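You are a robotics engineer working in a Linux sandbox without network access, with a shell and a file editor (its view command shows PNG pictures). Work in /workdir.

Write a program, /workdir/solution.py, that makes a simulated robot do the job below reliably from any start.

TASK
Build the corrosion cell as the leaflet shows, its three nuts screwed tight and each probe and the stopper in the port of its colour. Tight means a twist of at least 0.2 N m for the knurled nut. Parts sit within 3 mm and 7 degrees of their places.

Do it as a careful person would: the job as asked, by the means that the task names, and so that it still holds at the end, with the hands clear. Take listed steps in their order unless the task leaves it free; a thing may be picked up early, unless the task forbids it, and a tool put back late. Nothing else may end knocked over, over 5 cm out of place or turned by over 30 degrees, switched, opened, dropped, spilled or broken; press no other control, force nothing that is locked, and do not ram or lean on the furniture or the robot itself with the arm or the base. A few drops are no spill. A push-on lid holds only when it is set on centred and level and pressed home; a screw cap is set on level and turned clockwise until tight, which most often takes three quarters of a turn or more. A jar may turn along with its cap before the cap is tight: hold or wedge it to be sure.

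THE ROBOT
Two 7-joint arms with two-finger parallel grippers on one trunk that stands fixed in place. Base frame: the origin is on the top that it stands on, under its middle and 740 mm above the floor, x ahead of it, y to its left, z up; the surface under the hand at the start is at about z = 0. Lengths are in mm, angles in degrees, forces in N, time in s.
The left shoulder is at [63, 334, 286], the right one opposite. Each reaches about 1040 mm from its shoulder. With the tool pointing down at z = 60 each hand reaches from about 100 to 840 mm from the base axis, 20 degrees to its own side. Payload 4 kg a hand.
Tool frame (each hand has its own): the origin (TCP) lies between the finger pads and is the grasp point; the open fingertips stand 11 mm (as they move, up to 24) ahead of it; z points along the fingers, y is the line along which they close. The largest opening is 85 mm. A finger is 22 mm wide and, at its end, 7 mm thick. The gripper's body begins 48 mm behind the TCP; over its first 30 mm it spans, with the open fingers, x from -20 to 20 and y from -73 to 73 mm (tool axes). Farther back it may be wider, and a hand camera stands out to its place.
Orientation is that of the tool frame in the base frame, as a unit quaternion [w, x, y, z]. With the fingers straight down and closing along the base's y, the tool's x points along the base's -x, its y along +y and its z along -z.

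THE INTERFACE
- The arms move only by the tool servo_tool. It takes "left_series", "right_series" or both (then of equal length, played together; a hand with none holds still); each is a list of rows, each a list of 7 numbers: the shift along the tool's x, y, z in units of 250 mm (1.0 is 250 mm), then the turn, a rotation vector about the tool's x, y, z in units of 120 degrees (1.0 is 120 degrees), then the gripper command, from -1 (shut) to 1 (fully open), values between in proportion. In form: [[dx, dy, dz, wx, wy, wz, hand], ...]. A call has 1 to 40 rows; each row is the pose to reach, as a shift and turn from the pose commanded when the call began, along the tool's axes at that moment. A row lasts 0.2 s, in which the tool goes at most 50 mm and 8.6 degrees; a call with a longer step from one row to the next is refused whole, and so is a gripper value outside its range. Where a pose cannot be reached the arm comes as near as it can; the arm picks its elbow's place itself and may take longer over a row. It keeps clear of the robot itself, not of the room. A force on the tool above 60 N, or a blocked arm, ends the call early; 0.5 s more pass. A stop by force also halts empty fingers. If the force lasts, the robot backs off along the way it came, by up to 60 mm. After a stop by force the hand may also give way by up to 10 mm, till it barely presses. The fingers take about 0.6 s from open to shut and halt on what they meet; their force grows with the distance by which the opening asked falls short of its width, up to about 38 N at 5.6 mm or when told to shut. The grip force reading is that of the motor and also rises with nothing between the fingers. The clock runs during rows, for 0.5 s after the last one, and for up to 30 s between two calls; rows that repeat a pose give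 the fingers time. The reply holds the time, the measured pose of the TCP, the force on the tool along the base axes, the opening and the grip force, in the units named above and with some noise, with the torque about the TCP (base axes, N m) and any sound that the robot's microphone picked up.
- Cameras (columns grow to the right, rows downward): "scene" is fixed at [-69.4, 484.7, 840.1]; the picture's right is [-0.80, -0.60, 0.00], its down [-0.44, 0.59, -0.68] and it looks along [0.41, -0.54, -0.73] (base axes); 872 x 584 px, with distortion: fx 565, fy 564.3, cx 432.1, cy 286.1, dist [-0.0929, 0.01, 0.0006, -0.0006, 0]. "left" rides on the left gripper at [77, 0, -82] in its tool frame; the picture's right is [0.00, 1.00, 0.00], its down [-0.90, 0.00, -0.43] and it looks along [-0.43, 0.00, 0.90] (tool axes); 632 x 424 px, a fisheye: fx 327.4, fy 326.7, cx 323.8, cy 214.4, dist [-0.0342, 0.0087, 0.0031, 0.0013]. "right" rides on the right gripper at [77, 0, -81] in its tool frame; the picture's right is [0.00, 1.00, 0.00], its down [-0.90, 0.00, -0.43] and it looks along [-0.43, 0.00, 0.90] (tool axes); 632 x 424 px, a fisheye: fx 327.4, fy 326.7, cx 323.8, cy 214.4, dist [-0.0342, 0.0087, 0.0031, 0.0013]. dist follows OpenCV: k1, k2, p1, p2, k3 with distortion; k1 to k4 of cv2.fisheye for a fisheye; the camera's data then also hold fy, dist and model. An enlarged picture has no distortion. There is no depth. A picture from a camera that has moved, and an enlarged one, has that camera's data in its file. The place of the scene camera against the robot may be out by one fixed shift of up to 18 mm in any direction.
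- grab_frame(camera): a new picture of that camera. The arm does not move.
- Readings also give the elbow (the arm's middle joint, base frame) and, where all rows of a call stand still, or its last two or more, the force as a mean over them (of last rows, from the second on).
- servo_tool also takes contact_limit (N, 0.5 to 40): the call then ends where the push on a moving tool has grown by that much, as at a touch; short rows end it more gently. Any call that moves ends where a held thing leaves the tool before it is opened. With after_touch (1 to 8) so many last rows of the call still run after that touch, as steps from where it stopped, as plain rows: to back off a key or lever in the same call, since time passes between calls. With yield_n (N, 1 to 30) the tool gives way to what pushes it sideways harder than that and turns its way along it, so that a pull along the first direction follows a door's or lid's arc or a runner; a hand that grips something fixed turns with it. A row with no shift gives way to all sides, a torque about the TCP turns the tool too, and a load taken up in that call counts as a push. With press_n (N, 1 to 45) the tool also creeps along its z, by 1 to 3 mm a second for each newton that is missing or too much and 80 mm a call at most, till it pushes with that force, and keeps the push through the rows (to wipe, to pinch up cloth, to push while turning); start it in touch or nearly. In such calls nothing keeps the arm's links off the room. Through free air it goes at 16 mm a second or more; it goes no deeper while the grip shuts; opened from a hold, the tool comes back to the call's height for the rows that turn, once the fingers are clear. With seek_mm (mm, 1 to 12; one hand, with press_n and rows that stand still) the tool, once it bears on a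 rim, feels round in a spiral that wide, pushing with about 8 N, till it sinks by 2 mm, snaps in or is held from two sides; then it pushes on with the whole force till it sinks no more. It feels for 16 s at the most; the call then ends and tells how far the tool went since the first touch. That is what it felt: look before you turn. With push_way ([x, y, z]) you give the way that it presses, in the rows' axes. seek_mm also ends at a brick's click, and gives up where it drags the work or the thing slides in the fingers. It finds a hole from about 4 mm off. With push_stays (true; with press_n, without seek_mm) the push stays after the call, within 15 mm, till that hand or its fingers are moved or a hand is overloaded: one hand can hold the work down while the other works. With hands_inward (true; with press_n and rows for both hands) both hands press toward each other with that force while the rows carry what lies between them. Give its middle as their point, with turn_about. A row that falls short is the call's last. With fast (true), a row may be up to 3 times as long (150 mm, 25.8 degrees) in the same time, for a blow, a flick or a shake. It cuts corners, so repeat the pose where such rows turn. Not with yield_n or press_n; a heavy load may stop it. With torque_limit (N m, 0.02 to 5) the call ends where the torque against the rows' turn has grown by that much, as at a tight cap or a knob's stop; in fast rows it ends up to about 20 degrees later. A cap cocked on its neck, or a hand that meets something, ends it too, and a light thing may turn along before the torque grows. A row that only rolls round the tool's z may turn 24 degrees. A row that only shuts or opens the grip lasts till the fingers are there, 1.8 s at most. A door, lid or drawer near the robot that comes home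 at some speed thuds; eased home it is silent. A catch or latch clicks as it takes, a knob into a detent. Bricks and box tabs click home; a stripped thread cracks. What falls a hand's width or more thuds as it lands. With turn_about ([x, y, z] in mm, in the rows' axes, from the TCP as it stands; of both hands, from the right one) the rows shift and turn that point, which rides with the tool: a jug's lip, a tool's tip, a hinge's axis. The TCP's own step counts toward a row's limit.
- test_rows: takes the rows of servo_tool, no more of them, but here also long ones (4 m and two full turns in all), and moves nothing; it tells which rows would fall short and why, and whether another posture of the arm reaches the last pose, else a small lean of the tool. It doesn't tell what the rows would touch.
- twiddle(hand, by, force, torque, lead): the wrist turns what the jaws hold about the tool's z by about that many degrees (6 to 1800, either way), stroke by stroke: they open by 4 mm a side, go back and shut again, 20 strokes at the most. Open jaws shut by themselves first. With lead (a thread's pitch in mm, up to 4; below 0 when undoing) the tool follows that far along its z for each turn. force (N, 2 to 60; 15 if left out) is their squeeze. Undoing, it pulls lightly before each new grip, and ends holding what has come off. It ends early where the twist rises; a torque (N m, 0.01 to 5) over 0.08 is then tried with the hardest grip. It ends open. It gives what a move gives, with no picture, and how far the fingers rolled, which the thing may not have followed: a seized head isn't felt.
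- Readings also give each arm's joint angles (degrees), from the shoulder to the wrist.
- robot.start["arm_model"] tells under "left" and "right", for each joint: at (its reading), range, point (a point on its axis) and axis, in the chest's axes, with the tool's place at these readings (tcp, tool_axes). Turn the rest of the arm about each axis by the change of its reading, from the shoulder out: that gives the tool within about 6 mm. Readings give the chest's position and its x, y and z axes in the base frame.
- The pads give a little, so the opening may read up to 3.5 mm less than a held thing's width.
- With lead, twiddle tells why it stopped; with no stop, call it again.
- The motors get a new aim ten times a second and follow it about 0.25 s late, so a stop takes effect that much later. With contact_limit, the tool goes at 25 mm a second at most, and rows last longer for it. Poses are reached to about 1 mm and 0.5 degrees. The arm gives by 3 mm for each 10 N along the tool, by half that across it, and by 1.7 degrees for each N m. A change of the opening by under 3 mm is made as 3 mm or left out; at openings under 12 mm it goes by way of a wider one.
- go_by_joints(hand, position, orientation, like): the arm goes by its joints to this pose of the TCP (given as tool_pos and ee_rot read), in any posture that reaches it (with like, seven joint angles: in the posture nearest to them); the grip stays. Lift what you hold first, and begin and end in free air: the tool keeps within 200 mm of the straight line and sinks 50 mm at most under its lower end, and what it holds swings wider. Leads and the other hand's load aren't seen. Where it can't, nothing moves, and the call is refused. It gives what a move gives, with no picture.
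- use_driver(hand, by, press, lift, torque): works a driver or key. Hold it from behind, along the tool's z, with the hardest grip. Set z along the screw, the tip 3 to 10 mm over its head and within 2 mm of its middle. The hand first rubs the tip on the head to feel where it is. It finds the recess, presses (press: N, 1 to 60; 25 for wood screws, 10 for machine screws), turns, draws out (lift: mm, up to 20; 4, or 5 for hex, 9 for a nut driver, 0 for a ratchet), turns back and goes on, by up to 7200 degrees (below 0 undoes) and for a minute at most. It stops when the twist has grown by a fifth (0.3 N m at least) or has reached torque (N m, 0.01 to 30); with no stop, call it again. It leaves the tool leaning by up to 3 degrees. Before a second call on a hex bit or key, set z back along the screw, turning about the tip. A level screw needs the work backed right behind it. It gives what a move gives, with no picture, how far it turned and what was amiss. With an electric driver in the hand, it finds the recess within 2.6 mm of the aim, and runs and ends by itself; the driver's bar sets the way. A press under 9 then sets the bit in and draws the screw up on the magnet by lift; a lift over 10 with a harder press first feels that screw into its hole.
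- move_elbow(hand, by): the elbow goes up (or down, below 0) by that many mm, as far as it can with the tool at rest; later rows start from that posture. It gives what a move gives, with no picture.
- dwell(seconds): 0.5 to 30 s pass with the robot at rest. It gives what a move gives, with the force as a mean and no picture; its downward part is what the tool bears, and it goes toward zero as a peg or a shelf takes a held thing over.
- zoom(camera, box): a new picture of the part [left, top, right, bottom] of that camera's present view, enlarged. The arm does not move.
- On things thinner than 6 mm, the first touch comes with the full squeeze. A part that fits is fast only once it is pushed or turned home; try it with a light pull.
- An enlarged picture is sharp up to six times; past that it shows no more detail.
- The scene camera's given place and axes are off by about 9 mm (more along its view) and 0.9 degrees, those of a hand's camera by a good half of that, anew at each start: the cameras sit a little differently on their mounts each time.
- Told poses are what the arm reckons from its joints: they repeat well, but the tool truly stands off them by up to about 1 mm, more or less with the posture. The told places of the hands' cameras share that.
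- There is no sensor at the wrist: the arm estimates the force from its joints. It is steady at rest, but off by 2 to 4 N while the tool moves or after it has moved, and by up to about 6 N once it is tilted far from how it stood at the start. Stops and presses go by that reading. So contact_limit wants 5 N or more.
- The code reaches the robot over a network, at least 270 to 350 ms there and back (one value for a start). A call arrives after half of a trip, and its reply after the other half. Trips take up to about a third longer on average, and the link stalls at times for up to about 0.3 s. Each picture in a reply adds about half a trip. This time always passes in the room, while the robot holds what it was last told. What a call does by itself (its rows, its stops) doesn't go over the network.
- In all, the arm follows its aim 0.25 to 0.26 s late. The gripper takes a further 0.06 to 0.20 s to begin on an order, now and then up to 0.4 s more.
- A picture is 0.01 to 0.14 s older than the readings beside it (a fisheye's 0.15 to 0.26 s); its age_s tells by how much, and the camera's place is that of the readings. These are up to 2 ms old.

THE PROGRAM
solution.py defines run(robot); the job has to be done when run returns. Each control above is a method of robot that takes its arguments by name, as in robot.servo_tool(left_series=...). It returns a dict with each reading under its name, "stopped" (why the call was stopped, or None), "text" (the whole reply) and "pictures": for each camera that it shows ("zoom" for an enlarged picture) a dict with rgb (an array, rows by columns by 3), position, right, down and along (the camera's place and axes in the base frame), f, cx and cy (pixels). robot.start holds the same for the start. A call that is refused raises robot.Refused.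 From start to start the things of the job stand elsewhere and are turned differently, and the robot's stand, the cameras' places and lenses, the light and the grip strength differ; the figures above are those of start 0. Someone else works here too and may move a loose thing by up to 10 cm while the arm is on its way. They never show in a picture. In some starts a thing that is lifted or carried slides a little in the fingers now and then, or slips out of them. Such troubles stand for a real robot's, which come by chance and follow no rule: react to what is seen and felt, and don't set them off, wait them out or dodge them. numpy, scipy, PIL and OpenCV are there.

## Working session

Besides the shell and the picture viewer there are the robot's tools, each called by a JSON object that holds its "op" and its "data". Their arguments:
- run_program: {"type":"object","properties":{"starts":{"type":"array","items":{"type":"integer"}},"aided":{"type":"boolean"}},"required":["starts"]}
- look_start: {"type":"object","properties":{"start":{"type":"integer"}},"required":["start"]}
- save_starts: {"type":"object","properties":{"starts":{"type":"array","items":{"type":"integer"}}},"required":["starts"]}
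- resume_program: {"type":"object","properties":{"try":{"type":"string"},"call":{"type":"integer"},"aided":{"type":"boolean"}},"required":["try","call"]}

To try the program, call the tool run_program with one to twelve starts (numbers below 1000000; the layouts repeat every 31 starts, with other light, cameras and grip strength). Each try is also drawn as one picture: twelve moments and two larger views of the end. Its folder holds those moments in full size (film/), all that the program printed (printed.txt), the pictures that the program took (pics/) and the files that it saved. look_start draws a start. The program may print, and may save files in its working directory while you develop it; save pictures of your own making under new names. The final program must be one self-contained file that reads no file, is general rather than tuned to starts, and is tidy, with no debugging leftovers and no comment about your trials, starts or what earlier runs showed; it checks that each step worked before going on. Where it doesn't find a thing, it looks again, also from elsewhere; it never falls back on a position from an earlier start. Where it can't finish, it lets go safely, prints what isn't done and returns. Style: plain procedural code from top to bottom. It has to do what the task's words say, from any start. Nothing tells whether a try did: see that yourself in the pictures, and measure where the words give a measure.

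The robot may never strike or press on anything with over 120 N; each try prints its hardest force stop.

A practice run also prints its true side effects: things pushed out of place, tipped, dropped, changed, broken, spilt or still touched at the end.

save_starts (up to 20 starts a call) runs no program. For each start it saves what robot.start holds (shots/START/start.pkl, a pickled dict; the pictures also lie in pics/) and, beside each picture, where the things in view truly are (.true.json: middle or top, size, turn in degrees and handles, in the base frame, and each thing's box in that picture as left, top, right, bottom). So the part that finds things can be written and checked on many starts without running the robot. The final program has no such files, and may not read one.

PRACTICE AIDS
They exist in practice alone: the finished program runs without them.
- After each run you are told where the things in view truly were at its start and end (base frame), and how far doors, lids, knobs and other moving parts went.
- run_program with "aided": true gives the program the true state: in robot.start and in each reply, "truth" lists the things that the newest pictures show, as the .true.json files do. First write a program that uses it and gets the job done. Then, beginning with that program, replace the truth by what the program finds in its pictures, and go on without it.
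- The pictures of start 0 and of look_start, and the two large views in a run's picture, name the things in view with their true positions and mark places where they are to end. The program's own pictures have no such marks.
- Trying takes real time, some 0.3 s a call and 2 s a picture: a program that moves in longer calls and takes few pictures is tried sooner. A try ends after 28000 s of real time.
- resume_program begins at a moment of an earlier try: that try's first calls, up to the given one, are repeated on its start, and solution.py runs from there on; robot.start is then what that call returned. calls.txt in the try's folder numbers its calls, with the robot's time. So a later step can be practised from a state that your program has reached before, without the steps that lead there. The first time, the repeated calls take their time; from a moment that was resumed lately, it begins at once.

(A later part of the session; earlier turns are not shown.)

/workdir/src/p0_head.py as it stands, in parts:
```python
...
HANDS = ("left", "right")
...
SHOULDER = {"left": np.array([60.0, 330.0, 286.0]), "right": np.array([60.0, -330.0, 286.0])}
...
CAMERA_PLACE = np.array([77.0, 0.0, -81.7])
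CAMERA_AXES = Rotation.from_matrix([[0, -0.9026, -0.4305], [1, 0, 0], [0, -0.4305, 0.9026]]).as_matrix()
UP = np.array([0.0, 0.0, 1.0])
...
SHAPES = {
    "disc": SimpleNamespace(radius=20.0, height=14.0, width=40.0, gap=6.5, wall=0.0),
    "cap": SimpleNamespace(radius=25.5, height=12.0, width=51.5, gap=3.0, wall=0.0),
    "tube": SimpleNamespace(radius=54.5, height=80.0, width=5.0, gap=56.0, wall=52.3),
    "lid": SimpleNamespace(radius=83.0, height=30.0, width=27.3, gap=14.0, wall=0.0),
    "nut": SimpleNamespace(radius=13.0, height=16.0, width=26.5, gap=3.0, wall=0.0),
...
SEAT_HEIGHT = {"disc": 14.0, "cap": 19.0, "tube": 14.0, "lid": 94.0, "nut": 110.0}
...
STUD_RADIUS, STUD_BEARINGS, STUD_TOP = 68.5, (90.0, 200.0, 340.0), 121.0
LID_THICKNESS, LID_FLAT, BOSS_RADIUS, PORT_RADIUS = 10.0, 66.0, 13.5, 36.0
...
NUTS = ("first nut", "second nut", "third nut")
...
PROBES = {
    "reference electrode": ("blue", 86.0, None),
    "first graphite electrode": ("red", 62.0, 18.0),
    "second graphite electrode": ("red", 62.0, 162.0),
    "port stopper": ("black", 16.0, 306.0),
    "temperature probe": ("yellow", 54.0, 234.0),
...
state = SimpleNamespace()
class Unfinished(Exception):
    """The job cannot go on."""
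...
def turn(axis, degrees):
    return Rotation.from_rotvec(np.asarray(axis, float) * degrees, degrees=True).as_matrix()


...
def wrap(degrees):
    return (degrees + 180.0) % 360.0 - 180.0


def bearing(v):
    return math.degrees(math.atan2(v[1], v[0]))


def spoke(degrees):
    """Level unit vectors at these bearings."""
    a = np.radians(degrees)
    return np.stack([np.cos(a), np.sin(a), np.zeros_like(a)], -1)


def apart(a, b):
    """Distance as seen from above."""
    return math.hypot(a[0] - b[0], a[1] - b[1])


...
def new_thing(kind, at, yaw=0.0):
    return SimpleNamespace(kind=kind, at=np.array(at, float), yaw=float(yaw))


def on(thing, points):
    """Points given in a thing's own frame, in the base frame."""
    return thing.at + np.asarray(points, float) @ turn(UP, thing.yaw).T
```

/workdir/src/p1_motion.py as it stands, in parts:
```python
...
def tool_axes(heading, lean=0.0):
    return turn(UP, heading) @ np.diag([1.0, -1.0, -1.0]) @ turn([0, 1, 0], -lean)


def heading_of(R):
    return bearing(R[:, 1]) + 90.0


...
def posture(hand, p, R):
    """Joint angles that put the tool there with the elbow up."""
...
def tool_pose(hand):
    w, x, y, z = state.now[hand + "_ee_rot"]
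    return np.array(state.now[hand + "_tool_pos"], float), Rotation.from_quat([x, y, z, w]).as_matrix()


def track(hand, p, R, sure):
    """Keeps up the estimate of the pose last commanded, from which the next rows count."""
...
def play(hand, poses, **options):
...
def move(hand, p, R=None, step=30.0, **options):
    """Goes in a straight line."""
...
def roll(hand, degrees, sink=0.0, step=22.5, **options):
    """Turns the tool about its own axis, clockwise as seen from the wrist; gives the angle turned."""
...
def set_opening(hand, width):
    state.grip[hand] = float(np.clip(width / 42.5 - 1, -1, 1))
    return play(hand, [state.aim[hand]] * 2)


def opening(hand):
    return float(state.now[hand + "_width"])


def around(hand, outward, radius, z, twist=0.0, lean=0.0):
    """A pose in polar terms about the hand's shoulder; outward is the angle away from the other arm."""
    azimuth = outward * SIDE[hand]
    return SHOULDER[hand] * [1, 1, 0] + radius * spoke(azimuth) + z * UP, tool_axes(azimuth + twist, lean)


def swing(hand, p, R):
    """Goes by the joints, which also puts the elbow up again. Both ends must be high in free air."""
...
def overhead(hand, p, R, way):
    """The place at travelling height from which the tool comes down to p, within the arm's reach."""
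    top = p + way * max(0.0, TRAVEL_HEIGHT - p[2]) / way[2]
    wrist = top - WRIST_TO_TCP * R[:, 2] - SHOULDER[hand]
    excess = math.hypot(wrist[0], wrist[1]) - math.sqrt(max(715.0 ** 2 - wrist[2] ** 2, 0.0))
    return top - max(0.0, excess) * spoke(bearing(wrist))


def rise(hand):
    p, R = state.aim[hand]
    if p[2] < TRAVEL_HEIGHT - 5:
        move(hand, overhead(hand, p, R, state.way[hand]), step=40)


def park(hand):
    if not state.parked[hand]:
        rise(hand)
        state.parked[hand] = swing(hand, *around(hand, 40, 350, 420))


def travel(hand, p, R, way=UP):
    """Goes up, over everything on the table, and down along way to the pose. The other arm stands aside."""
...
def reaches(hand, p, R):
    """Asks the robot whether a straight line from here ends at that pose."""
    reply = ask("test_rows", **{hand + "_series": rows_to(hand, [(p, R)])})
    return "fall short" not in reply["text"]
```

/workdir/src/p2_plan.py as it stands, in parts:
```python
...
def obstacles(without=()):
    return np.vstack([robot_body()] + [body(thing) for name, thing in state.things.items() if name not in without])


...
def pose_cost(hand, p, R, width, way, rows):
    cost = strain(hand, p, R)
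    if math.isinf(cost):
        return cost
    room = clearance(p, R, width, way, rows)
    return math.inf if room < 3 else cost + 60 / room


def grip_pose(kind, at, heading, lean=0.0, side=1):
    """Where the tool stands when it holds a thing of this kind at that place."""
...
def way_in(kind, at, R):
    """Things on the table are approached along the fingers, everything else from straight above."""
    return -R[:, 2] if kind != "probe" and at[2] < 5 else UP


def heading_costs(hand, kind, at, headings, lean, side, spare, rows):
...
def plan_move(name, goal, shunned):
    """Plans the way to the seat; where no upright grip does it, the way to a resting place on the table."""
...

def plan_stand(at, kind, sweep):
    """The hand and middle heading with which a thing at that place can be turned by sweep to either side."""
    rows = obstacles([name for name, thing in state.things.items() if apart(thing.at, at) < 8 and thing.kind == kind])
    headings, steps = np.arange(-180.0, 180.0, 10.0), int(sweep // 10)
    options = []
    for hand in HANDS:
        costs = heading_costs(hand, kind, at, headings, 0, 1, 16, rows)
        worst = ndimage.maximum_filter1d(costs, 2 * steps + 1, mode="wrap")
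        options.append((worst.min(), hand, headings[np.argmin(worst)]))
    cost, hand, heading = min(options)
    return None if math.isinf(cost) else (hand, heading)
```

```bash
cd /workdir; python3 - <<'E'
s=open('src/p2_plan.py').read()
i=s.index('def plan_stand')
s=s[:i]+'''def plan_stance(name):
    """The hand, the middle heading and the sweep to either side with which a nut on its stud can be turned."""
    nut, rows = state.things[name], obstacles([name])
    headings = np.arange(-180.0, 180.0, 10.0)
    costs = {hand: heading_costs(hand, "nut", nut.at, headings, 0, 1, 16, rows) for hand in HANDS}
    options = []
    for hand in HANDS:
        for steps in (9, 7, 5, 3):
            worst = ndimage.maximum_filter1d(costs[hand], 2 * steps + 1, mode="wrap")
            options.append((worst.min() + 4 * (9 - steps), hand, headings[np.argmin(worst)], 10.0 * steps))
    cost, hand, heading, sweep = min(options)
    if math.isinf(cost):
        raise Unfinished(f"no hand can turn the {name}")
    return hand, heading, sweep


'''
open('src/p2_plan.py','w').write(s)
E
cat > src/p3_camera.py <<'E'
# ---------------------------------------------------------------- the hand cameras

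def mount(view, correction):
    """Sets a view's camera pose from the tool's pose and a correction of the mount (shift, turn, focal length)."""
    view.eye = view.p + view.R @ (CAMERA_PLACE + correction[:3])
    view.axes = view.R @ turn(correction[3:6], 1) @ CAMERA_AXES


def make_view(hand, picture, p, width):
    axes = Rotation.from_matrix(np.array([picture["right"], picture["down"], picture["along"]]).T).as_matrix()
    view = SimpleNamespace(hand=hand, picture=picture, p=np.array(p, float), R=axes @ CAMERA_AXES.T, width=width)
    mount(view, state.mounts[hand])
    return view


def look(hand):
    ask("dwell", seconds=0.5)
    picture = ask("grab_frame", camera=hand)["pictures"][hand]
    return make_view(hand, picture, tool_pose(hand)[0], opening(hand))


E
cat > src/p5_task.py <<'E'
# ---------------------------------------------------------------- taking and setting down

def seat_of(name):
    """Where a part belongs, going by the newest sight of the base or the lid."""
    base, lid, kind = state.things["base"], state.things["lid"], state.things[name].kind
    if kind == "probe":
        port = PROBES[name][2]
        at = on(lid, SHAPES["lid"].height * UP if port is None else PORT_RADIUS * spoke(port) + LID_THICKNESS * UP)
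    elif kind == "nut":
        at = on(base, STUD_RADIUS * spoke(state.studs[name]) + SEAT_HEIGHT[kind] * UP)
    else:
        at = on(base, SEAT_HEIGHT[kind] * UP)
    return SimpleNamespace(at=at, yaw=base.yaw, seat=True)


def holds(hand, kind):
    return abs(opening(hand) - SHAPES[kind].width) < 3 and state.now[hand + "_grasp_force"] > 10


def take(name, plan):
    """Looks at a thing from above and from close by, grips it and lifts it. Gives its place in the tool, or None."""
    thing, hand = state.things[name], plan.hand
    expected, expected_yaw = thing.at.copy(), thing.yaw
    p, R = grip_pose(thing.kind, thing.at, plan.take, plan.lean, plan.side)
    way = way_in(thing.kind, thing.at, R)
    if not travel(hand, p + 130 * way, R, way) or not reaches(hand, p, R):
        return None
    set_opening(hand, SHAPES[thing.kind].width + 20)
    for stand_off in (45, 0):
        note("take", name, stand_off)
        if not sight(name, look(hand)):
            find_again(name, hand)
            return None
        if apart(thing.at, expected) > 6 or abs(wrap(thing.yaw - expected_yaw)) > 10:
            return None
        p, R = grip_pose(thing.kind, thing.at, plan.take, plan.lean, plan.side)
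        if move(hand, p + stand_off * way, R, contact_limit=12)["stopped"]:
            move(hand, p + 130 * way, R, step=15)
            return None
    set_opening(hand, 0)
    if not holds(hand, thing.kind):
        let_go(hand, thing.kind, way)
        return None
    note("gripped", name); look(hand)
    at, axes = tool_pose(hand)
    hold = SimpleNamespace(at=axes.T @ (thing.at - at), yaw=thing.yaw - heading_of(axes))
    hold.at[1] = -plan.side * SHAPES[thing.kind].wall
    move(hand, p + 110 * way, R, step=15)
    return hold


def let_go(hand, kind, way):
    set_opening(hand, max(opening(hand), SHAPES[kind].width) + 12)
    p, R = state.aim[hand]
    move(hand, p + 25 * way, R, step=8)
    move(hand, p + 110 * way, R)


def follow(name, hand, hold):
    """Puts a held thing where the tool now has it."""
    thing, (p, R) = state.things[name], tool_pose(hand)
    thing.at, thing.yaw = p + R @ hold.at, heading_of(R) + hold.yaw


def still_held(name, hand, hold):
    """Checks the grip and measures anew how the thing sits in it. Gives the view, or None once the thing is gone."""
    thing, view = state.things[name], look(hand)
    if not holds(hand, thing.kind):
        return None
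    follow(name, hand, hold)
    if sight_held(name, view):
        p, R = tool_pose(hand)
        hold.at, hold.yaw = R.T @ (thing.at - p), thing.yaw - heading_of(R)
    return view


def entry_depth(name):
    """How far above its seat a part first meets what receives it."""
    kind = state.things[name].kind
    return PROBES[name][1] if kind == "probe" else {"disc": 4.0, "cap": 9.0, "tube": 12.0, "lid": 27.0, "nut": 11.0}[kind]


def pose_for(goal, hold, plan, kind):
    keyed = kind == "lid" and goal.seat
    R = tool_axes(goal.yaw - hold.yaw if keyed else plan.leave, plan.lean)
    return goal.at - R @ hold.at, R


def deliver(name, plan, hold):
    """Carries a held thing to its goal and sets it down by touch."""
    thing, hand, goal = state.things[name], plan.hand, plan.goal
    note("lifted", name)
    if not still_held(name, hand, hold):
        return False
    p, R = pose_for(goal, hold, plan, thing.kind)
    way = way_in(thing.kind, goal.at, R)
    entry = entry_depth(name) if goal.seat else 0.0
    high = max(entry + 50, 150 - goal.at[2])
    if not travel(hand, p + high * way, R, way):
        raise Unfinished(f"the {hand} arm finds no way with the {name}")
    for stand_off in (entry + 10, -3):
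        note("deliver", name, stand_off)
        view = still_held(name, hand, hold)
        if not view:
            return False
        if goal.seat:
            sight_seat(name, view)
            goal = seat_of(name)
        p, R = pose_for(goal, hold, plan, thing.kind)
        if stand_off < 0:
            move(hand, p + (entry + 8) * way, R)
        reply = move(hand, p + stand_off * way, R, step=5 if stand_off > 0 else 3, contact_limit=12 if stand_off > 0 or thing.kind == "nut" else 8)
    short = (tool_pose(hand)[0] - p)[2]
    note("set", name, short, reply["stopped"]); look(hand)
    if short > 2.0 and goal.seat:
        ask_seek = play(hand, [state.aim[hand]] * 4, press_n=12, seek_mm=4, push_way=(R.T @ -UP).tolist())
        note("sought", name, (tool_pose(hand)[0] - p).round(1).tolist(), ask_seek["text"][-300:]); look(hand)
    follow(name, hand, hold)
    thing.at[2] = goal.at[2]
    let_go(hand, thing.kind, way)
    note("after", name)
    return sight(name, look(hand))


def is_seated(name):
    thing, seat = state.things[name], seat_of(name)
    return np.linalg.norm(thing.at - seat.at) < 2.5 and (thing.kind != "lid" or abs(wrap(thing.yaw - seat.yaw)) < 3)


def fit_part(name):
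    """Brings a part to its seat, by way of the table where no one grip does it, and tries again after a mishap."""
    shunned = []
    for _ in range(10):
        plan = plan_move(name, seat_of(name), shunned)
        if not plan:
            raise Unfinished(f"no grip reaches the {name}")
        note("plan", name, plan)
        if name == "lid" and plan.goal.seat:
            study_base(plan)
        before = state.things[name].at.copy()
        hold = take(name, plan)
        if not hold:
            shunned = shunned + [plan] if apart(before, state.things[name].at) < 6 else []
        elif not deliver(name, plan, hold):
            find_again(name, plan.hand)
        elif is_seated(name):
            return
    raise Unfinished(f"the {name} does not go to its seat")


def study_base(plan):
    """The lid will hide the base, so the hand that is to bring it looks at the base first, from the same posture."""
    p, R = grip_pose("lid", plan.goal.at, plan.leave)
    if travel(plan.hand, p + 90 * UP, R):
        set_opening(plan.hand, 85)
        note("study", "base")
        sight("base", look(plan.hand))


# ---------------------------------------------------------------- the nuts

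def stand_at_nut(name):
    """Brings a hand round a nut on its stud, with the fingers open, in the middle of its sweep."""
    nut, (hand, heading, sweep) = state.things[name], plan_stance(name)
    p, R = grip_pose("nut", nut.at, heading)
    if not travel(hand, p + 60 * UP, R):
        raise Unfinished(f"the {hand} arm finds no way to the {name}")
    set_opening(hand, SHAPES["nut"].width + 12)
    note("stand", name)
    sight(name, look(hand))
    p, R = grip_pose("nut", nut.at, heading)
    if move(hand, p, R, contact_limit=12)["stopped"]:
        raise Unfinished(f"the fingers do not get round the {name}")
    return hand, sweep


def run_down(name):
    """Turns a nut down its thread until it is just short of the lid, so that the lid is not pulled askew."""
    nut = state.things[name]
    hand, sweep = stand_at_nut(name)
    roll(hand, -sweep)
    turned = 0.0
    while turned < 5.5 * 360 - 20:
        set_opening(hand, 0)
        stroke = min(2 * sweep, 5.5 * 360 - turned)
        done = roll(hand, stroke, sink=stroke / 360, torque_limit=0.6)
        note("stroke", name, done)
        turned += done
        set_opening(hand, SHAPES["nut"].width + 10)
        roll(hand, -done)
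    nut.at[2] -= turned / 360
    move(hand, state.aim[hand][0] + 60 * UP, step=15)
    note("run", name); look(hand)


def tighten(name):
    """Twists a nut home; gives how far it still turned."""
    hand, _ = stand_at_nut(name)
    reply = ask("twiddle", hand=hand, by=540, lead=1.0, torque=0.35)
    track(hand, *tool_pose(hand), sure=False)
    state.grip[hand] = opening(hand) / 42.5 - 1
    rolled = float(re.search(r"fingers rolled: (-?[\d.]+)", reply["text"]).group(1))
    state.things[name].at[2] = 104.0
    note("twiddled", name, rolled)
    if rolled < 15:
        set_opening(hand, 0); note("T0", ask("dwell", seconds=0.5)[hand + "_torque"])
        done = roll(hand, 20, step=1.5, torque_limit=0.3); note("T1", done, ask("dwell", seconds=0.5)[hand + "_torque"])
        set_opening(hand, 38); note("T2", ask("dwell", seconds=0.5)[hand + "_torque"])
    move(hand, state.aim[hand][0] + 60 * UP, step=15)
    note("tight", name); look(hand)
    return rolled


def fit_nuts():
    for stud in STUD_BEARINGS:
        options = []
        for name in [name for name in NUTS if name not in state.studs]:
            state.studs[name] = stud
            plan = plan_move(name, seat_of(name), ())
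            del state.studs[name]
            options.append((plan.cost + 30 * (not plan.goal.seat) if plan else math.inf, name))
        name = min(options)[1]
        state.studs[name] = stud
        try:
            fit_part(name)
        except Unfinished as trouble:
            note("skip", str(trouble)); del state.studs[name]
            continue
        run_down(name)
    for _ in range(4):
        if max([tighten(name) for name in state.studs]) < 15:
            return


# ---------------------------------------------------------------- the job

def begin(robot):
    state.robot, state.now = robot, robot.start
    state.aim = {hand: tool_pose(hand) for hand in HANDS}
    state.trust = dict.fromkeys(HANDS, 1)
    state.grip = dict.fromkeys(HANDS, 1.0)
    state.way = dict.fromkeys(HANDS, UP)
    state.parked = dict.fromkeys(HANDS, False)
    state.mounts = {hand: np.zeros(6) for hand in HANDS}
    state.things, state.studs = {}, {}


def run(robot):
    begin(robot)
    try:
        survey()
        for hand in HANDS:
            calibrate(hand)
        for name in ("disc", "cap", "tube", "lid"):
            fit_part(name)
        fit_nuts()
        for name in PROBES:
            fit_part(name)
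    except Unfinished as trouble:
        print("Not done:", trouble)
    for hand in HANDS:
        park(hand)
E
cat > src/p4_aided.py <<'E'
import sys
def _things_from(truth):
    out=[]
    for t in truth:
        c=np.array([*t['centre'][:2],t['foot_top_z'][0]],float); y=t['yaw']; k=t['name']
        if k=='cell base': out.append(('base',new_thing('base',c,y)))
        elif k=='leaflet': out.append(('leaflet',new_thing('leaflet',c-96.5*spoke(y+90.),y)))
        elif k=='electrode holder': out.append(('holder',new_thing('holder',c,y)))
        elif k=='cell lid': out.append(('lid',new_thing('lid',c-8.5*spoke(y+90.),y)))
        elif k=='knurled nut': out.append(('nut',new_thing('nut',c)))
        elif k in('polished sample disc','masking cap','cell tube'): kk=k.split()[-1]; out.append((kk,new_thing(kk,c)))
        else:
            rod=[v[1] for n,v in PROBES.items() if n.endswith(k)][0]
            out.append((k,new_thing('probe',c+rod*UP)))
    return out
def is_table(at,r): return True
def survey():
    for hand in HANDS:
        make_view(hand, state.robot.start["pictures"][hand], tool_pose(hand)[0], 85)
    seen=list(_things_from(TRUTH[0]))
    for hand in HANDS:
        p,R=state.aim[hand]; move(hand,[p[0],p[1],max(p[2],400)],step=40)
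    for hand in HANDS:
        park(HANDS[1-HANDS.index(hand)])
        for outward in (-55,-5,40):
            swing(hand,*around(hand,outward,340,420,lean=-14)); note('survey',hand,outward); look(hand); seen+=_things_from(TRUTH[0])
        state.parked[hand]=False
    for k,t in seen:
        if any(apart(t.at,o.at)<5 and o.kind==t.kind for o in state.things.values()): continue
        names=[n for n in (NUTS if k=='nut' else [n for n in PROBES if n.endswith(k)] or [k]) if n not in state.things]
        if names: state.things[names[0]]=t
def calibrate(hand):
    base,rows=state.things['base'],obstacles()
    azimuth=bearing(base.at-SHOULDER[hand]); radius=apart(base.at,SHOULDER[hand])
    for z,twist,shift in ((215,-120,(0,0)),(215,-60,(-60,30)),(215,0,(20,-30)),(215,60,(-60,-30)),(215,120,(0,30)),(330,90,(40,70)),(330,0,(-70,0)),(330,-90,(0,-70))):
        R=tool_axes(azimuth+twist); p=base.at+z*UP+R@[*shift,0]
        p=overhead(hand,p,R,UP)*[1,1,0]+z*UP
        if math.isinf(pose_cost(hand,p,R,85,UP,rows)): note('calskip',hand,z,twist); continue
        if (travel(hand,p,R) if state.parked[hand] or not state.parked[HANDS[1-HANDS.index(hand)]] or state.aim[hand][0][2]>350 else swing(hand,p,R)):
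            note('cal',hand,z,twist); look(hand)
def sight(name,view,limit=15):
    thing=state.things[name]
    c=[t for k,t in _things_from(TRUTH[0]) if t.kind==thing.kind and (thing.kind!='probe' or name.endswith(k))]
    c=[t for t in c if not any(n!=name and o.kind==t.kind and apart(o.at,t.at)<4 for n,o in state.things.items())]
    if not c: return False
    t=min(c,key=lambda t:np.linalg.norm(t.at-thing.at))
    if apart(t.at,thing.at)>limit: note('MOVED',name,thing.at.round(),t.at.round()); return False
    if np.linalg.norm(t.at-thing.at)>2.5: note('SHIFT',name,thing.at.round(1),t.at.round(1))
    thing.at,thing.yaw=t.at,t.yaw
    return True
def sight_held(name,view):
    thing=state.things[name]; at,yaw=thing.at.copy(),thing.yaw
    if sight(name,view) and (np.linalg.norm(thing.at-at)>2.0 or (thing.kind=='lid' and abs(wrap(yaw-thing.yaw))>1.5)): return True
    thing.at,thing.yaw=at,yaw
    return False
def sight_seat(name,view):
    sight('base',view)
    if state.things[name].kind=='probe': sight('lid',view)
def find_again(name,hand):
    note('find_again',name)
    set_opening(hand,85); rise(hand); look(hand)
    if sight(name,None,2000): return
    for h in HANDS:
        for outward in (-55,-5,40):
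            travel(h,*around(h,outward,340,420,lean=-14)); note('search',name); look(h)
            if sight(name,None,2000): return
    raise Unfinished('lost '+name)
E
cat > dev/log.py <<'E'


import pickle, time, traceback
TRUTH=[None]; _LOG=open('log.txt','w'); _META=[]; _TAG=[('start',)]; _T0=time.time()
def _fmt(x):
    if isinstance(x,SimpleNamespace): return '{'+' '.join(f'{k}={_fmt(v)}' for k,v in vars(x).items())+'}'
    if isinstance(x,(float,np.floating)): return '%.2f'%x
    if isinstance(x,np.ndarray): return str(x.round(2).tolist())
    return str(x)
def note(*a):
    _TAG[0]=a; print('## %.0f %.0f'%(state.now['clock'],time.time()-_T0),*map(_fmt,a),file=_LOG,flush=True)
def _set_truth(r):
    t=r.get('truth')
    if t is not None: TRUTH[0]=t['things'] if isinstance(t,dict) else t
_ask=ask; _N=[0]
def ask(method,**k):
    h=k.get('hand') or k.get('camera') or ('left' if 'left_series' in k else 'right' if 'right_series' in k else None)
    opts={a:b for a,b in k.items() if a not in('left_series','right_series','hand','like','orientation')}
    try: r=_ask(method,**k)
    except state.robot.Refused as e:
        print('   REFUSED',method,h,_fmt(opts)[:200],str(e)[:300],file=_LOG,flush=True); raise
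    _N[0]+=1
    extra=[l[:260] for l in r['text'].split('\n') if l and not l.startswith(('left_','right_','chest','clock','truth'))]
    if method=='grab_frame':
        _set_truth(r)
        tag=_TAG[0]; nm=tag[1] if len(tag)>1 and isinstance(tag[1],str) else ''
        if TRUTH[0] and nm in state.things:
            th=state.things[nm]; key={'probe':nm.replace('first ','').replace('second ',''),'base':'cell base'}.get(th.kind,th.kind)
            c=[t for t in TRUTH[0] if t['name'].endswith(key) and (th.kind=='probe' or t['name']!='gas tube')]
            c.sort(key=lambda t:np.linalg.norm(np.array(t['centre'])-tool_pose(h)[0]))
            print('   truth',len(_META),[(t['centre'],t['yaw'],t['tilt'],t['foot_top_z']) for t in c[:1]],file=_LOG,flush=True)
    elif method=='test_rows':
        if 'every row' not in r['text']: print('  ',_N[0],'test_rows',r['text'][:400],file=_LOG,flush=True)
    elif method!='dwell' and h:
        print('  ',_N[0],method[:5],h[0],r[h+'_tool_pos'],'F',r[h+'_wrist_force'],'Tz',r[h+'_torque'][2],'w',r[h+'_width'],r[h+'_grasp_force'],'j',[round(v) for v in r[h+'_joint angles']],{a:b for a,b in opts.items() if a!='position'} or '',extra or '',file=_LOG,flush=True)
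    return r
_make_view=make_view
def make_view(hand,picture,p,width):
    _META.append(dict(tag=tuple(_fmt(x) if not isinstance(x,(str,int,float)) else x for x in _TAG[0]),hand=hand,picture={k:v for k,v in picture.items() if k!='rgb'},p=list(p),width=width,truth=TRUTH[0],call=_N[0],mount=state.mounts[hand].copy(),things={n:(t.kind,t.at.copy(),t.yaw) for n,t in state.things.items()}))
    cv2.imwrite('v%03d.png'%(len(_META)-1),picture['rgb'][...,::-1])
    pickle.dump(_META,open('meta.pkl','wb'))
    return _make_view(hand,picture,p,width)
_run=run
def run(robot):
    _set_truth(robot.start)
    try: _run(robot)
    except Exception:
        traceback.print_exc(file=_LOG); _LOG.flush(); print('CRASH')
    note('end')
E
cat src/p0_head.py src/p1_motion.py src/p2_plan.py src/p3_camera.py src/p4_aided.py src/p5_task.py dev/log.py > solution.py; python3 -c "import solution"; rm -f log.txt
```

```text
(no output)
```

{"op": "run_program", "data": {"starts": [1,3,12], "aided": true}}

```text
start 1: the program ran to its end; ended at 22 s after 6 calls; force stops 0; side effects: none; picture: runs/010_start1/film.png
truly, at the start (base frame, mm): cell base middle [324.0, 163.0, 61.0], turned -23.0 degrees; polished sample disc middle [254.0, 546.0, 7.0], turned -86.0 degrees; masking cap middle [108.0, 520.0, 6.0], turned 48.0 degrees; cell tube middle [224.0, 366.0, 40.0], turned -55.0 degrees; cell lid middle [454.0, 487.0, 15.0], turned -54.0 degrees; graphite electrode middle [311.0, -36.0, 84.0], turned -149.0 degrees; graphite electrode middle [318.0, -148.0, 84.0], turned -149.0 degrees; gas tube middle [293.0, -105.0, 82.0], turned -149.0 degrees; temperature probe middle [363.0, -121.0, 88.0], turned -149.0 degrees; port stopper middle [267.0, -63.0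, 105.0], turned -149.0 degrees; reference electrode middle [337.0, -78.0, 72.0], turned -149.0 degrees; knurled nut middle [168.0, 222.0, 8.0], turned 26.0 degrees; knurled nut middle [466.0, 66.0, 8.0], turned -97.0 degrees; knurled nut middle [115.0, 2.0, 8.0], turned 29.0 degrees; electrode holder middle [315.0, -92.0, 50.0], turned -59.0 degrees; leaflet middle [604.0, 85.0, 133.0], turned -90.0 degrees
truly, at the end (base frame, mm): cell base middle [324.0, 163.0, 61.0], turned -23.0 degrees; polished sample disc middle [254.0, 546.0, 7.0], turned -86.0 degrees; masking cap middle [108.0, 520.0, 6.0], turned 48.0 degrees; cell tube middle [224.0, 366.0, 40.0], turned -55.0 degrees; cell lid middle [454.0, 487.0, 15.0], turned -54.0 degrees; graphite electrode middle [311.0, -36.0, 84.0], turned -149.0 degrees; graphite electrode middle [318.0, -148.0, 84.0], turned -149.0 degrees; gas tube middle [293.0, -105.0, 82.0], turned -149.0 degrees; temperature probe middle [363.0, -121.0, 88.0], turned -149.0 degrees; port stopper middle [267.0, -63.0, 105.0], turned -149.0 degrees; reference electrode middle [337.0, -78.0, 72.0], turned -149.0 degrees; knurled nut middle [168.0, 222.0, 8.0], turned 26.0 degrees; knurled nut middle [466.0, 66.0, 8.0], turned -97.0 degrees; knurled nut middle [115.0, 2.0, 8.0], turned 29.0 degrees; steel coupon middle [309.0, -565.0, 116.0], turned -89.0 degrees; steel coupon middle [370.0, -564.0, 116.0], turned -91.0 degrees
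CRASH

start 3: the program ran to its end; ended at 274 s after 136 calls; force stops 0; side effects: none; picture: runs/010_start3/film.png
truly, at the start (base frame, mm): cell base middle [295.0, -236.0, 61.0], turned -72.0 degrees; polished sample disc middle [261.0, 158.0, 7.0], turned 77.0 degrees; masking cap middle [358.0, 117.0, 6.0], turned 12.0 degrees; cell tube middle [152.0, -1.0, 40.0], turned -7.0 degrees; cell lid middle [536.0, 61.0, 15.0], turned -54.0 degrees; graphite electrode middle [303.0, -404.0, 84.0], turned -170.0 degrees; graphite electrode middle [270.0, -512.0, 84.0], turned -170.0 degrees; gas tube middle [261.0, -463.0, 82.0], turned -170.0 degrees; temperature probe middle [321.0, -503.0, 88.0], turned -170.0 degrees; port stopper middle [252.0, -413.0, 105.0], turned -170.0 degrees; reference electrode middle [312.0, -453.0, 72.0], turned -170.0 degrees; knurled nut middle [98.0, -463.0, 8.0], turned 102.0 degrees; knurled nut middle [440.0, -338.0, 8.0], turned 79.0 degrees; knurled nut middle [93.0, -220.0, 8.0], turned -69.0 degrees; electrode holder middle [286.0, -458.0, 50.0], turned -80.0 degrees; leaflet middle [601.0, -324.0, 133.0], turned -90.0 degrees
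truly, at the end (base frame, mm): cell base middle [295.0, -236.0, 61.0], turned -72.0 degrees; polished sample disc middle [296.0, -236.0, 21.0], turned 77.0 degrees; masking cap middle [296.0, -236.0, 25.0], turned 12.0 degrees; cell tube middle [152.0, -1.0, 40.0], turned -7.0 degrees; cell lid middle [536.0, 61.0, 15.0], turned -54.0 degrees; graphite electrode middle [303.0, -404.0, 84.0], turned -170.0 degrees; graphite electrode middle [270.0, -512.0, 84.0], turned -170.0 degrees; gas tube middle [261.0, -463.0, 82.0], turned -170.0 degrees; temperature probe middle [321.0, -503.0, 88.0], turned -170.0 degrees; port stopper middle [252.0, -413.0, 105.0], turned -170.0 degrees; reference electrode middle [312.0, -453.0, 72.0], turned -170.0 degrees; knurled nut middle [98.0, -463.0, 8.0], turned 102.0 degrees; knurled nut middle [440.0, -338.0, 8.0], turned 79.0 degrees; knurled nut middle [93.0, -220.0, 8.0], turned -69.0 degrees; electrode holder middle [286.0, -458.0, 50.0], turned -80.0 degrees; leaflet middle [601.0, -324.0, 133.0], turned -90.0 degrees
CRASH

start 12: the program ran to its end; ended at 21 s after 6 calls; force stops 0; side effects: none; picture: runs/010_start12/film.png
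truly, at the start (base frame, mm): cell base middle [306.0, -40.0, 61.0], turned -88.0 degrees; polished sample disc middle [112.0, 190.0, 7.0], turned -14.0 degrees; masking cap middle [326.0, 364.0, 6.0], turned -119.0 degrees; cell tube middle [300.0, 150.0, 40.0], turned 99.0 degrees; cell lid middle [500.0, 252.0, 15.0], turned 3.0 degrees; graphite electrode middle [302.0, -225.0, 84.0], turned -176.0 degrees; graphite electrode middle [257.0, -329.0, 84.0], turned -176.0 degrees; gas tube middle [253.0, -279.0, 82.0], turned -176.0 degrees; temperature probe middle [309.0, -325.0, 88.0], turned -176.0 degrees; port stopper middle [250.0, -229.0, 105.0], turned -176.0 degrees; reference electrode middle [305.0, -275.0, 72.0], turned -176.0 degrees; knurled nut middle [80.0, -11.0, 8.0], turned 157.0 degrees; knurled nut middle [175.0, -49.0, 8.0], turned 15.0 degrees; knurled nut middle [386.0, -259.0, 8.0], turned -59.0 degrees; leaflet middle [594.0, -69.0, 133.0], turned -88.0 degrees; electrode holder middle [279.0, -277.0, 50.0], turned -86.0 degrees
truly, at the end (base frame, mm): cell base middle [306.0, -40.0, 61.0], turned -88.0 degrees; polished sample disc middle [112.0, 190.0, 7.0], turned -14.0 degrees; masking cap middle [326.0, 364.0, 6.0], turned -119.0 degrees; cell tube middle [300.0, 150.0, 40.0], turned 99.0 degrees; cell lid middle [500.0, 252.0, 15.0], turned 3.0 degrees; graphite electrode middle [302.0, -225.0, 84.0], turned -176.0 degrees; graphite electrode middle [257.0, -329.0, 84.0], turned -176.0 degrees; gas tube middle [253.0, -279.0, 82.0], turned -176.0 degrees; temperature probe middle [309.0, -325.0, 88.0], turned -176.0 degrees; port stopper middle [250.0, -229.0, 105.0], turned -176.0 degrees; reference electrode middle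 [305.0, -275.0, 72.0], turned -176.0 degrees; knurled nut middle [80.0, -11.0, 8.0], turned 157.0 degrees; knurled nut middle [175.0, -49.0, 8.0], turned 15.0 degrees; knurled nut middle [386.0, -259.0, 8.0], turned -59.0 degrees; steel coupon middle [308.0, -765.0, 116.0], turned -89.0 degrees; steel coupon middle [370.0, -764.0, 116.0], turned -91.0 degrees
CRASH
```

```bash
cd /workdir; tail -8 runs/010_start1/log.txt | cut -c1-250; cut -c1-230 runs/010_start3/log.txt | sed -n '1,12p;60,200p' | grep -v "^ *[0-9]* servo.*Tz" | head -70; grep -c . runs/010_start3/log.txt; tail -32 runs/010_start3/log.txt | cut -c1-330
```

```text
  File "solution.py", line 513, in survey
    swing(hand,*around(hand,outward,340,420,lean=-14)); note('survey',hand,outward); look(hand); seen+=_things_from(TRUTH[0])
                                                                                                       ~~~~~~~~~~~~^^^^^^^^^^
  File "solution.py", line 500, in _things_from
    rod=[v[1] for n,v in PROBES.items() if n.endswith(k)][0]
        ~~~~~~~~~~~~~~~~~~~~~~~~~~~~~~~~~~~~~~~~~~~~~~~~~^^^
IndexError: list index out of range
## 21 16 end
   3 go_by r [328.1, -555.1, 419.6] F [0.4, 0.5, -2.7] Tz 0.03 w 85.3 0.1 j [-35, 5, 5, 81, 0, 94, 0]  
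   4 go_by l [254.7, 51.3, 420.2] F [0.9, -0.1, -0.3] Tz 0.02 w 85.3 0.1 j [54, -7, 0, 94, 0, 79, 0]  
## 18 13 survey left -55
   7 go_by l [398.7, 300.4, 419.6] F [0.1, -1.5, 0.8] Tz -0.03 w 85.3 0.0 j [8, -7, 3, 94, 0, 79, 0]  
## 23 17 survey left -5
   10 go_by l [320.2, 548.8, 420.2] F [1.1, -0.3, 0.6] Tz -0.05 w 85.3 0.1 j [-36, -7, 4, 94, 1, 79, -1]  
## 28 22 survey left 40
   13 go_by l [327.8, 554.9, 420.0] F [-1.0, 0.0, 0.7] Tz 0.07 w 85.3 0.1 j [-36, 5, 5, 81, 0, 94, 1]  
   14 go_by r [255.0, -50.9, 419.9] F [-0.1, -0.1, -0.9] Tz 0.06 w 85.3 0.0 j [49, -7, -4, 94, -1, 79, 1]  
## 37 29 survey right -55
   truth 23 [([261.0, 158.0, 7.0], 77.0, 0, [0.0, 14.0])]
## 178 142 gripped disc
   truth 24 [([261.0, 159.0, 7.0], 76.0, 0, [0.0, 14.0])]
## 182 147 lifted disc
   truth 25 [([261.0, 159.0, 117.0], 76.0, 0, [110.0, 124.0])]
   87 go_by l [294.6, -236.2, 329.9] F [-0.1, 1.1, -0.8] Tz -0.08 w 40.0 27.2 j [67, 46, -1, 32, 0, 102, -27]  
## 192 157 deliver disc 14.00
   truth 26 [([295.0, -235.0, 157.0], 76.0, 0, [150.0, 165.0])]
## 200 166 deliver disc -3
   truth 27 [([296.0, -235.0, 35.0], 76.0, 0, [28.0, 42.0])]
## 206 173 set disc -0.30 None
   truth 28 [([296.0, -236.0, 21.0], 77.0, 0, [14.0, 28.0])]
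## 213 182 after disc
   truth 29 [([296.0, -236.0, 21.0], 77.0, 0, [14.0, 28.0])]
## 214 184 plan cap {hand=left lean=0 side=1 take=-40.00 leave=-40.00 goal={at=[295.0, -236.0, 19.0] yaw=-72.00 seat=True} cost=7.90}
   104 go_by l [357.5, 117.3, 330.1] F [1.2, -0.3, 1.7] Tz 0.03 w 51.9 0.0 j [35, 8, 0, 94, 0, 78, 5]  
## 225 191 take cap 45
   truth 30 [([358.0, 117.0, 6.0], 12.0, 0, [0.0, 12.0])]
## 231 196 take cap 0
   truth 31 [([358.0, 117.0, 6.0], 12.0, 0, [0.0, 12.0])]
## 238 202 gripped cap
   truth 32 [([358.0, 117.0, 6.0], 12.0, 0, [0.0, 12.0])]
## 242 208 lifted cap
   truth 33 [([358.0, 117.0, 116.0], 12.0, 0, [110.0, 122.0])]
   121 go_by l [295.1, -235.9, 329.6] F [-0.2, 2.3, 0.2] Tz -0.04 w 51.7 26.8 j [67, 46, -2, 32, 1, 102, -28]  
## 252 219 deliver cap 19.00
   truth 34 [([296.0, -236.0, 156.0], 12.0, 0, [150.0, 162.0])]
## 259 228 deliver cap -3
   truth 35 [([296.0, -236.0, 44.0], 12.0, 0, [38.0, 50.0])]
## 265 235 set cap 0.00 None
   truth 36 [([296.0, -236.0, 25.0], 12.0, 0, [19.0, 31.0])]
## 272 244 after cap
   truth 37 [([296.0, -236.0, 25.0], 12.0, 0, [19.0, 31.0])]
Traceback (most recent call last):
  File "solution.py", line 862, in run
    try: _run(robot)
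         ~~~~^^^^^^^
  File "solution.py", line 809, in run
    fit_part(name)
    ~~~~~~~~^^^^^^
  File "solution.py", line 688, in fit_part
    plan = plan_move(name, seat_of(name), shunned)
                           ~~~~~~~^^^^^^
  File "solution.py", line 559, in seat_of
    base, lid, kind = state.things["base"], state.things["lid"], state.things[name].kind
                                                                 ~~~~~~~~~~~~^^^^^^
KeyError: 'tube'
## 273 246 end
133
   120 servo l [358.5, 117.5, 330.2] F [-1.1, 1.2, 0.4] Tz -0.03 w 51.7 26.8 j [33, 8, -2, 94, 0, 78, 4]  ["left joints allow a turn about the tool's z of: [170.0, -180.0]"]
   121 go_by l [295.1, -235.9, 329.6] F [-0.2, 2.3, 0.2] Tz -0.04 w 51.7 26.8 j [67, 46, -2, 32, 1, 102, -28]  
   122 servo l [295.1, -236.4, 174.2] F [-0.9, 1.1, 1.4] Tz -0.05 w 51.7 26.8 j [66, 48, -2, 58, 2, 74, -28]  ["left joints allow a turn about the tool's z of: [230.0, -170.0]"]
## 252 219 deliver cap 19.00
   truth 34 [([296.0, -236.0, 156.0], 12.0, 0, [150.0, 162.0])]
   125 servo l [294.2, -235.9, 61.8] F [0.6, 1.2, 2.2] Tz 0.06 w 51.7 26.4 j [67, 54, -1, 66, 1, 59, -28] {'contact_limit': 12} ["left joints allow a turn about the tool's z of: [230.0, -170.0]"]
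## 259 228 deliver cap -3
   truth 35 [([296.0, -236.0, 44.0], 12.0, 0, [38.0, 50.0])]
   128 servo l [295.0, -236.5, 60.0] F [-0.5, 1.4, 1.4] Tz 0.09 w 51.7 27.0 j [67, 55, -1, 66, 1, 59, -28]  ["left joints allow a turn about the tool's z of: [230.0, -170.0]"]
   129 servo l [295.3, -236.4, 42.9] F [-1.6, 1.9, 6.9] Tz -0.02 w 51.7 26.3 j [67, 56, -1, 67, 1, 57, -28] {'contact_limit': 8} ["left joints allow a turn about the tool's z of: [230.0, -180.0]"]
## 265 235 set cap 0.00 None
   truth 36 [([296.0, -236.0, 25.0], 12.0, 0, [19.0, 31.0])]
   132 servo l [295.2, -236.4, 42.8] F [-0.9, 0.5, 1.9] Tz -0.02 w 63.6 0.0 j [67, 56, -1, 67, 1, 57, -28]  ["left joints allow a turn about the tool's z of: [230.0, -180.0]"]
   133 servo l [295.0, -236.0, 64.9] F [-0.8, 0.4, -1.2] Tz -0.01 w 63.6 0.1 j [67, 54, -1, 66, 1, 60, -28]  ["left joints allow a turn about the tool's z of: [230.0, -170.0]"]
   134 servo l [295.2, -236.4, 152.8] F [0.0, 1.7, -0.8] Tz -0.06 w 63.6 0.0 j [67, 49, -1, 60, 1, 71, -28]  ["left joints allow a turn about the tool's z of: [230.0, -170.0]"]
## 272 244 after cap
   truth 37 [([296.0, -236.0, 25.0], 12.0, 0, [19.0, 31.0])]
Traceback (most recent call last):
  File "solution.py", line 862, in run
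    try: _run(robot)
         ~~~~^^^^^^^
  File "solution.py", line 809, in run
    fit_part(name)
    ~~~~~~~~^^^^^^
  File "solution.py", line 688, in fit_part
    plan = plan_move(name, seat_of(name), shunned)
                           ~~~~~~~^^^^^^
  File "solution.py", line 559, in seat_of
    base, lid, kind = state.things["base"], state.things["lid"], state.things[name].kind
                                                                 ~~~~~~~~~~~~^^^^^^
KeyError: 'tube'
## 273 246 end
```

```bash
cd /workdir; python3 - <<'E'
s=open('src/p4_aided.py').read()
s=s.replace("        else:\n            rod=","        elif any(n.endswith(k) for n in PROBES):\n            rod=")
s=s.replace("[n for n in PROBES if n.endswith(k)] or [k])","[n for n in PROBES if n.endswith(k)] if t.kind=='probe' else [k])")
open('src/p4_aided.py','w').write(s)
s=open('dev/log.py').read()
s=s.replace("('left_','right_','chest','clock','truth')","('left_','right_','chest','clock','truth','left joints','right joints')")
open('dev/log.py','w').write(s)
E
cat src/p0_head.py src/p1_motion.py src/p2_plan.py src/p3_camera.py src/p4_aided.py src/p5_task.py dev/log.py > solution.py
```

```text
(no output)
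```

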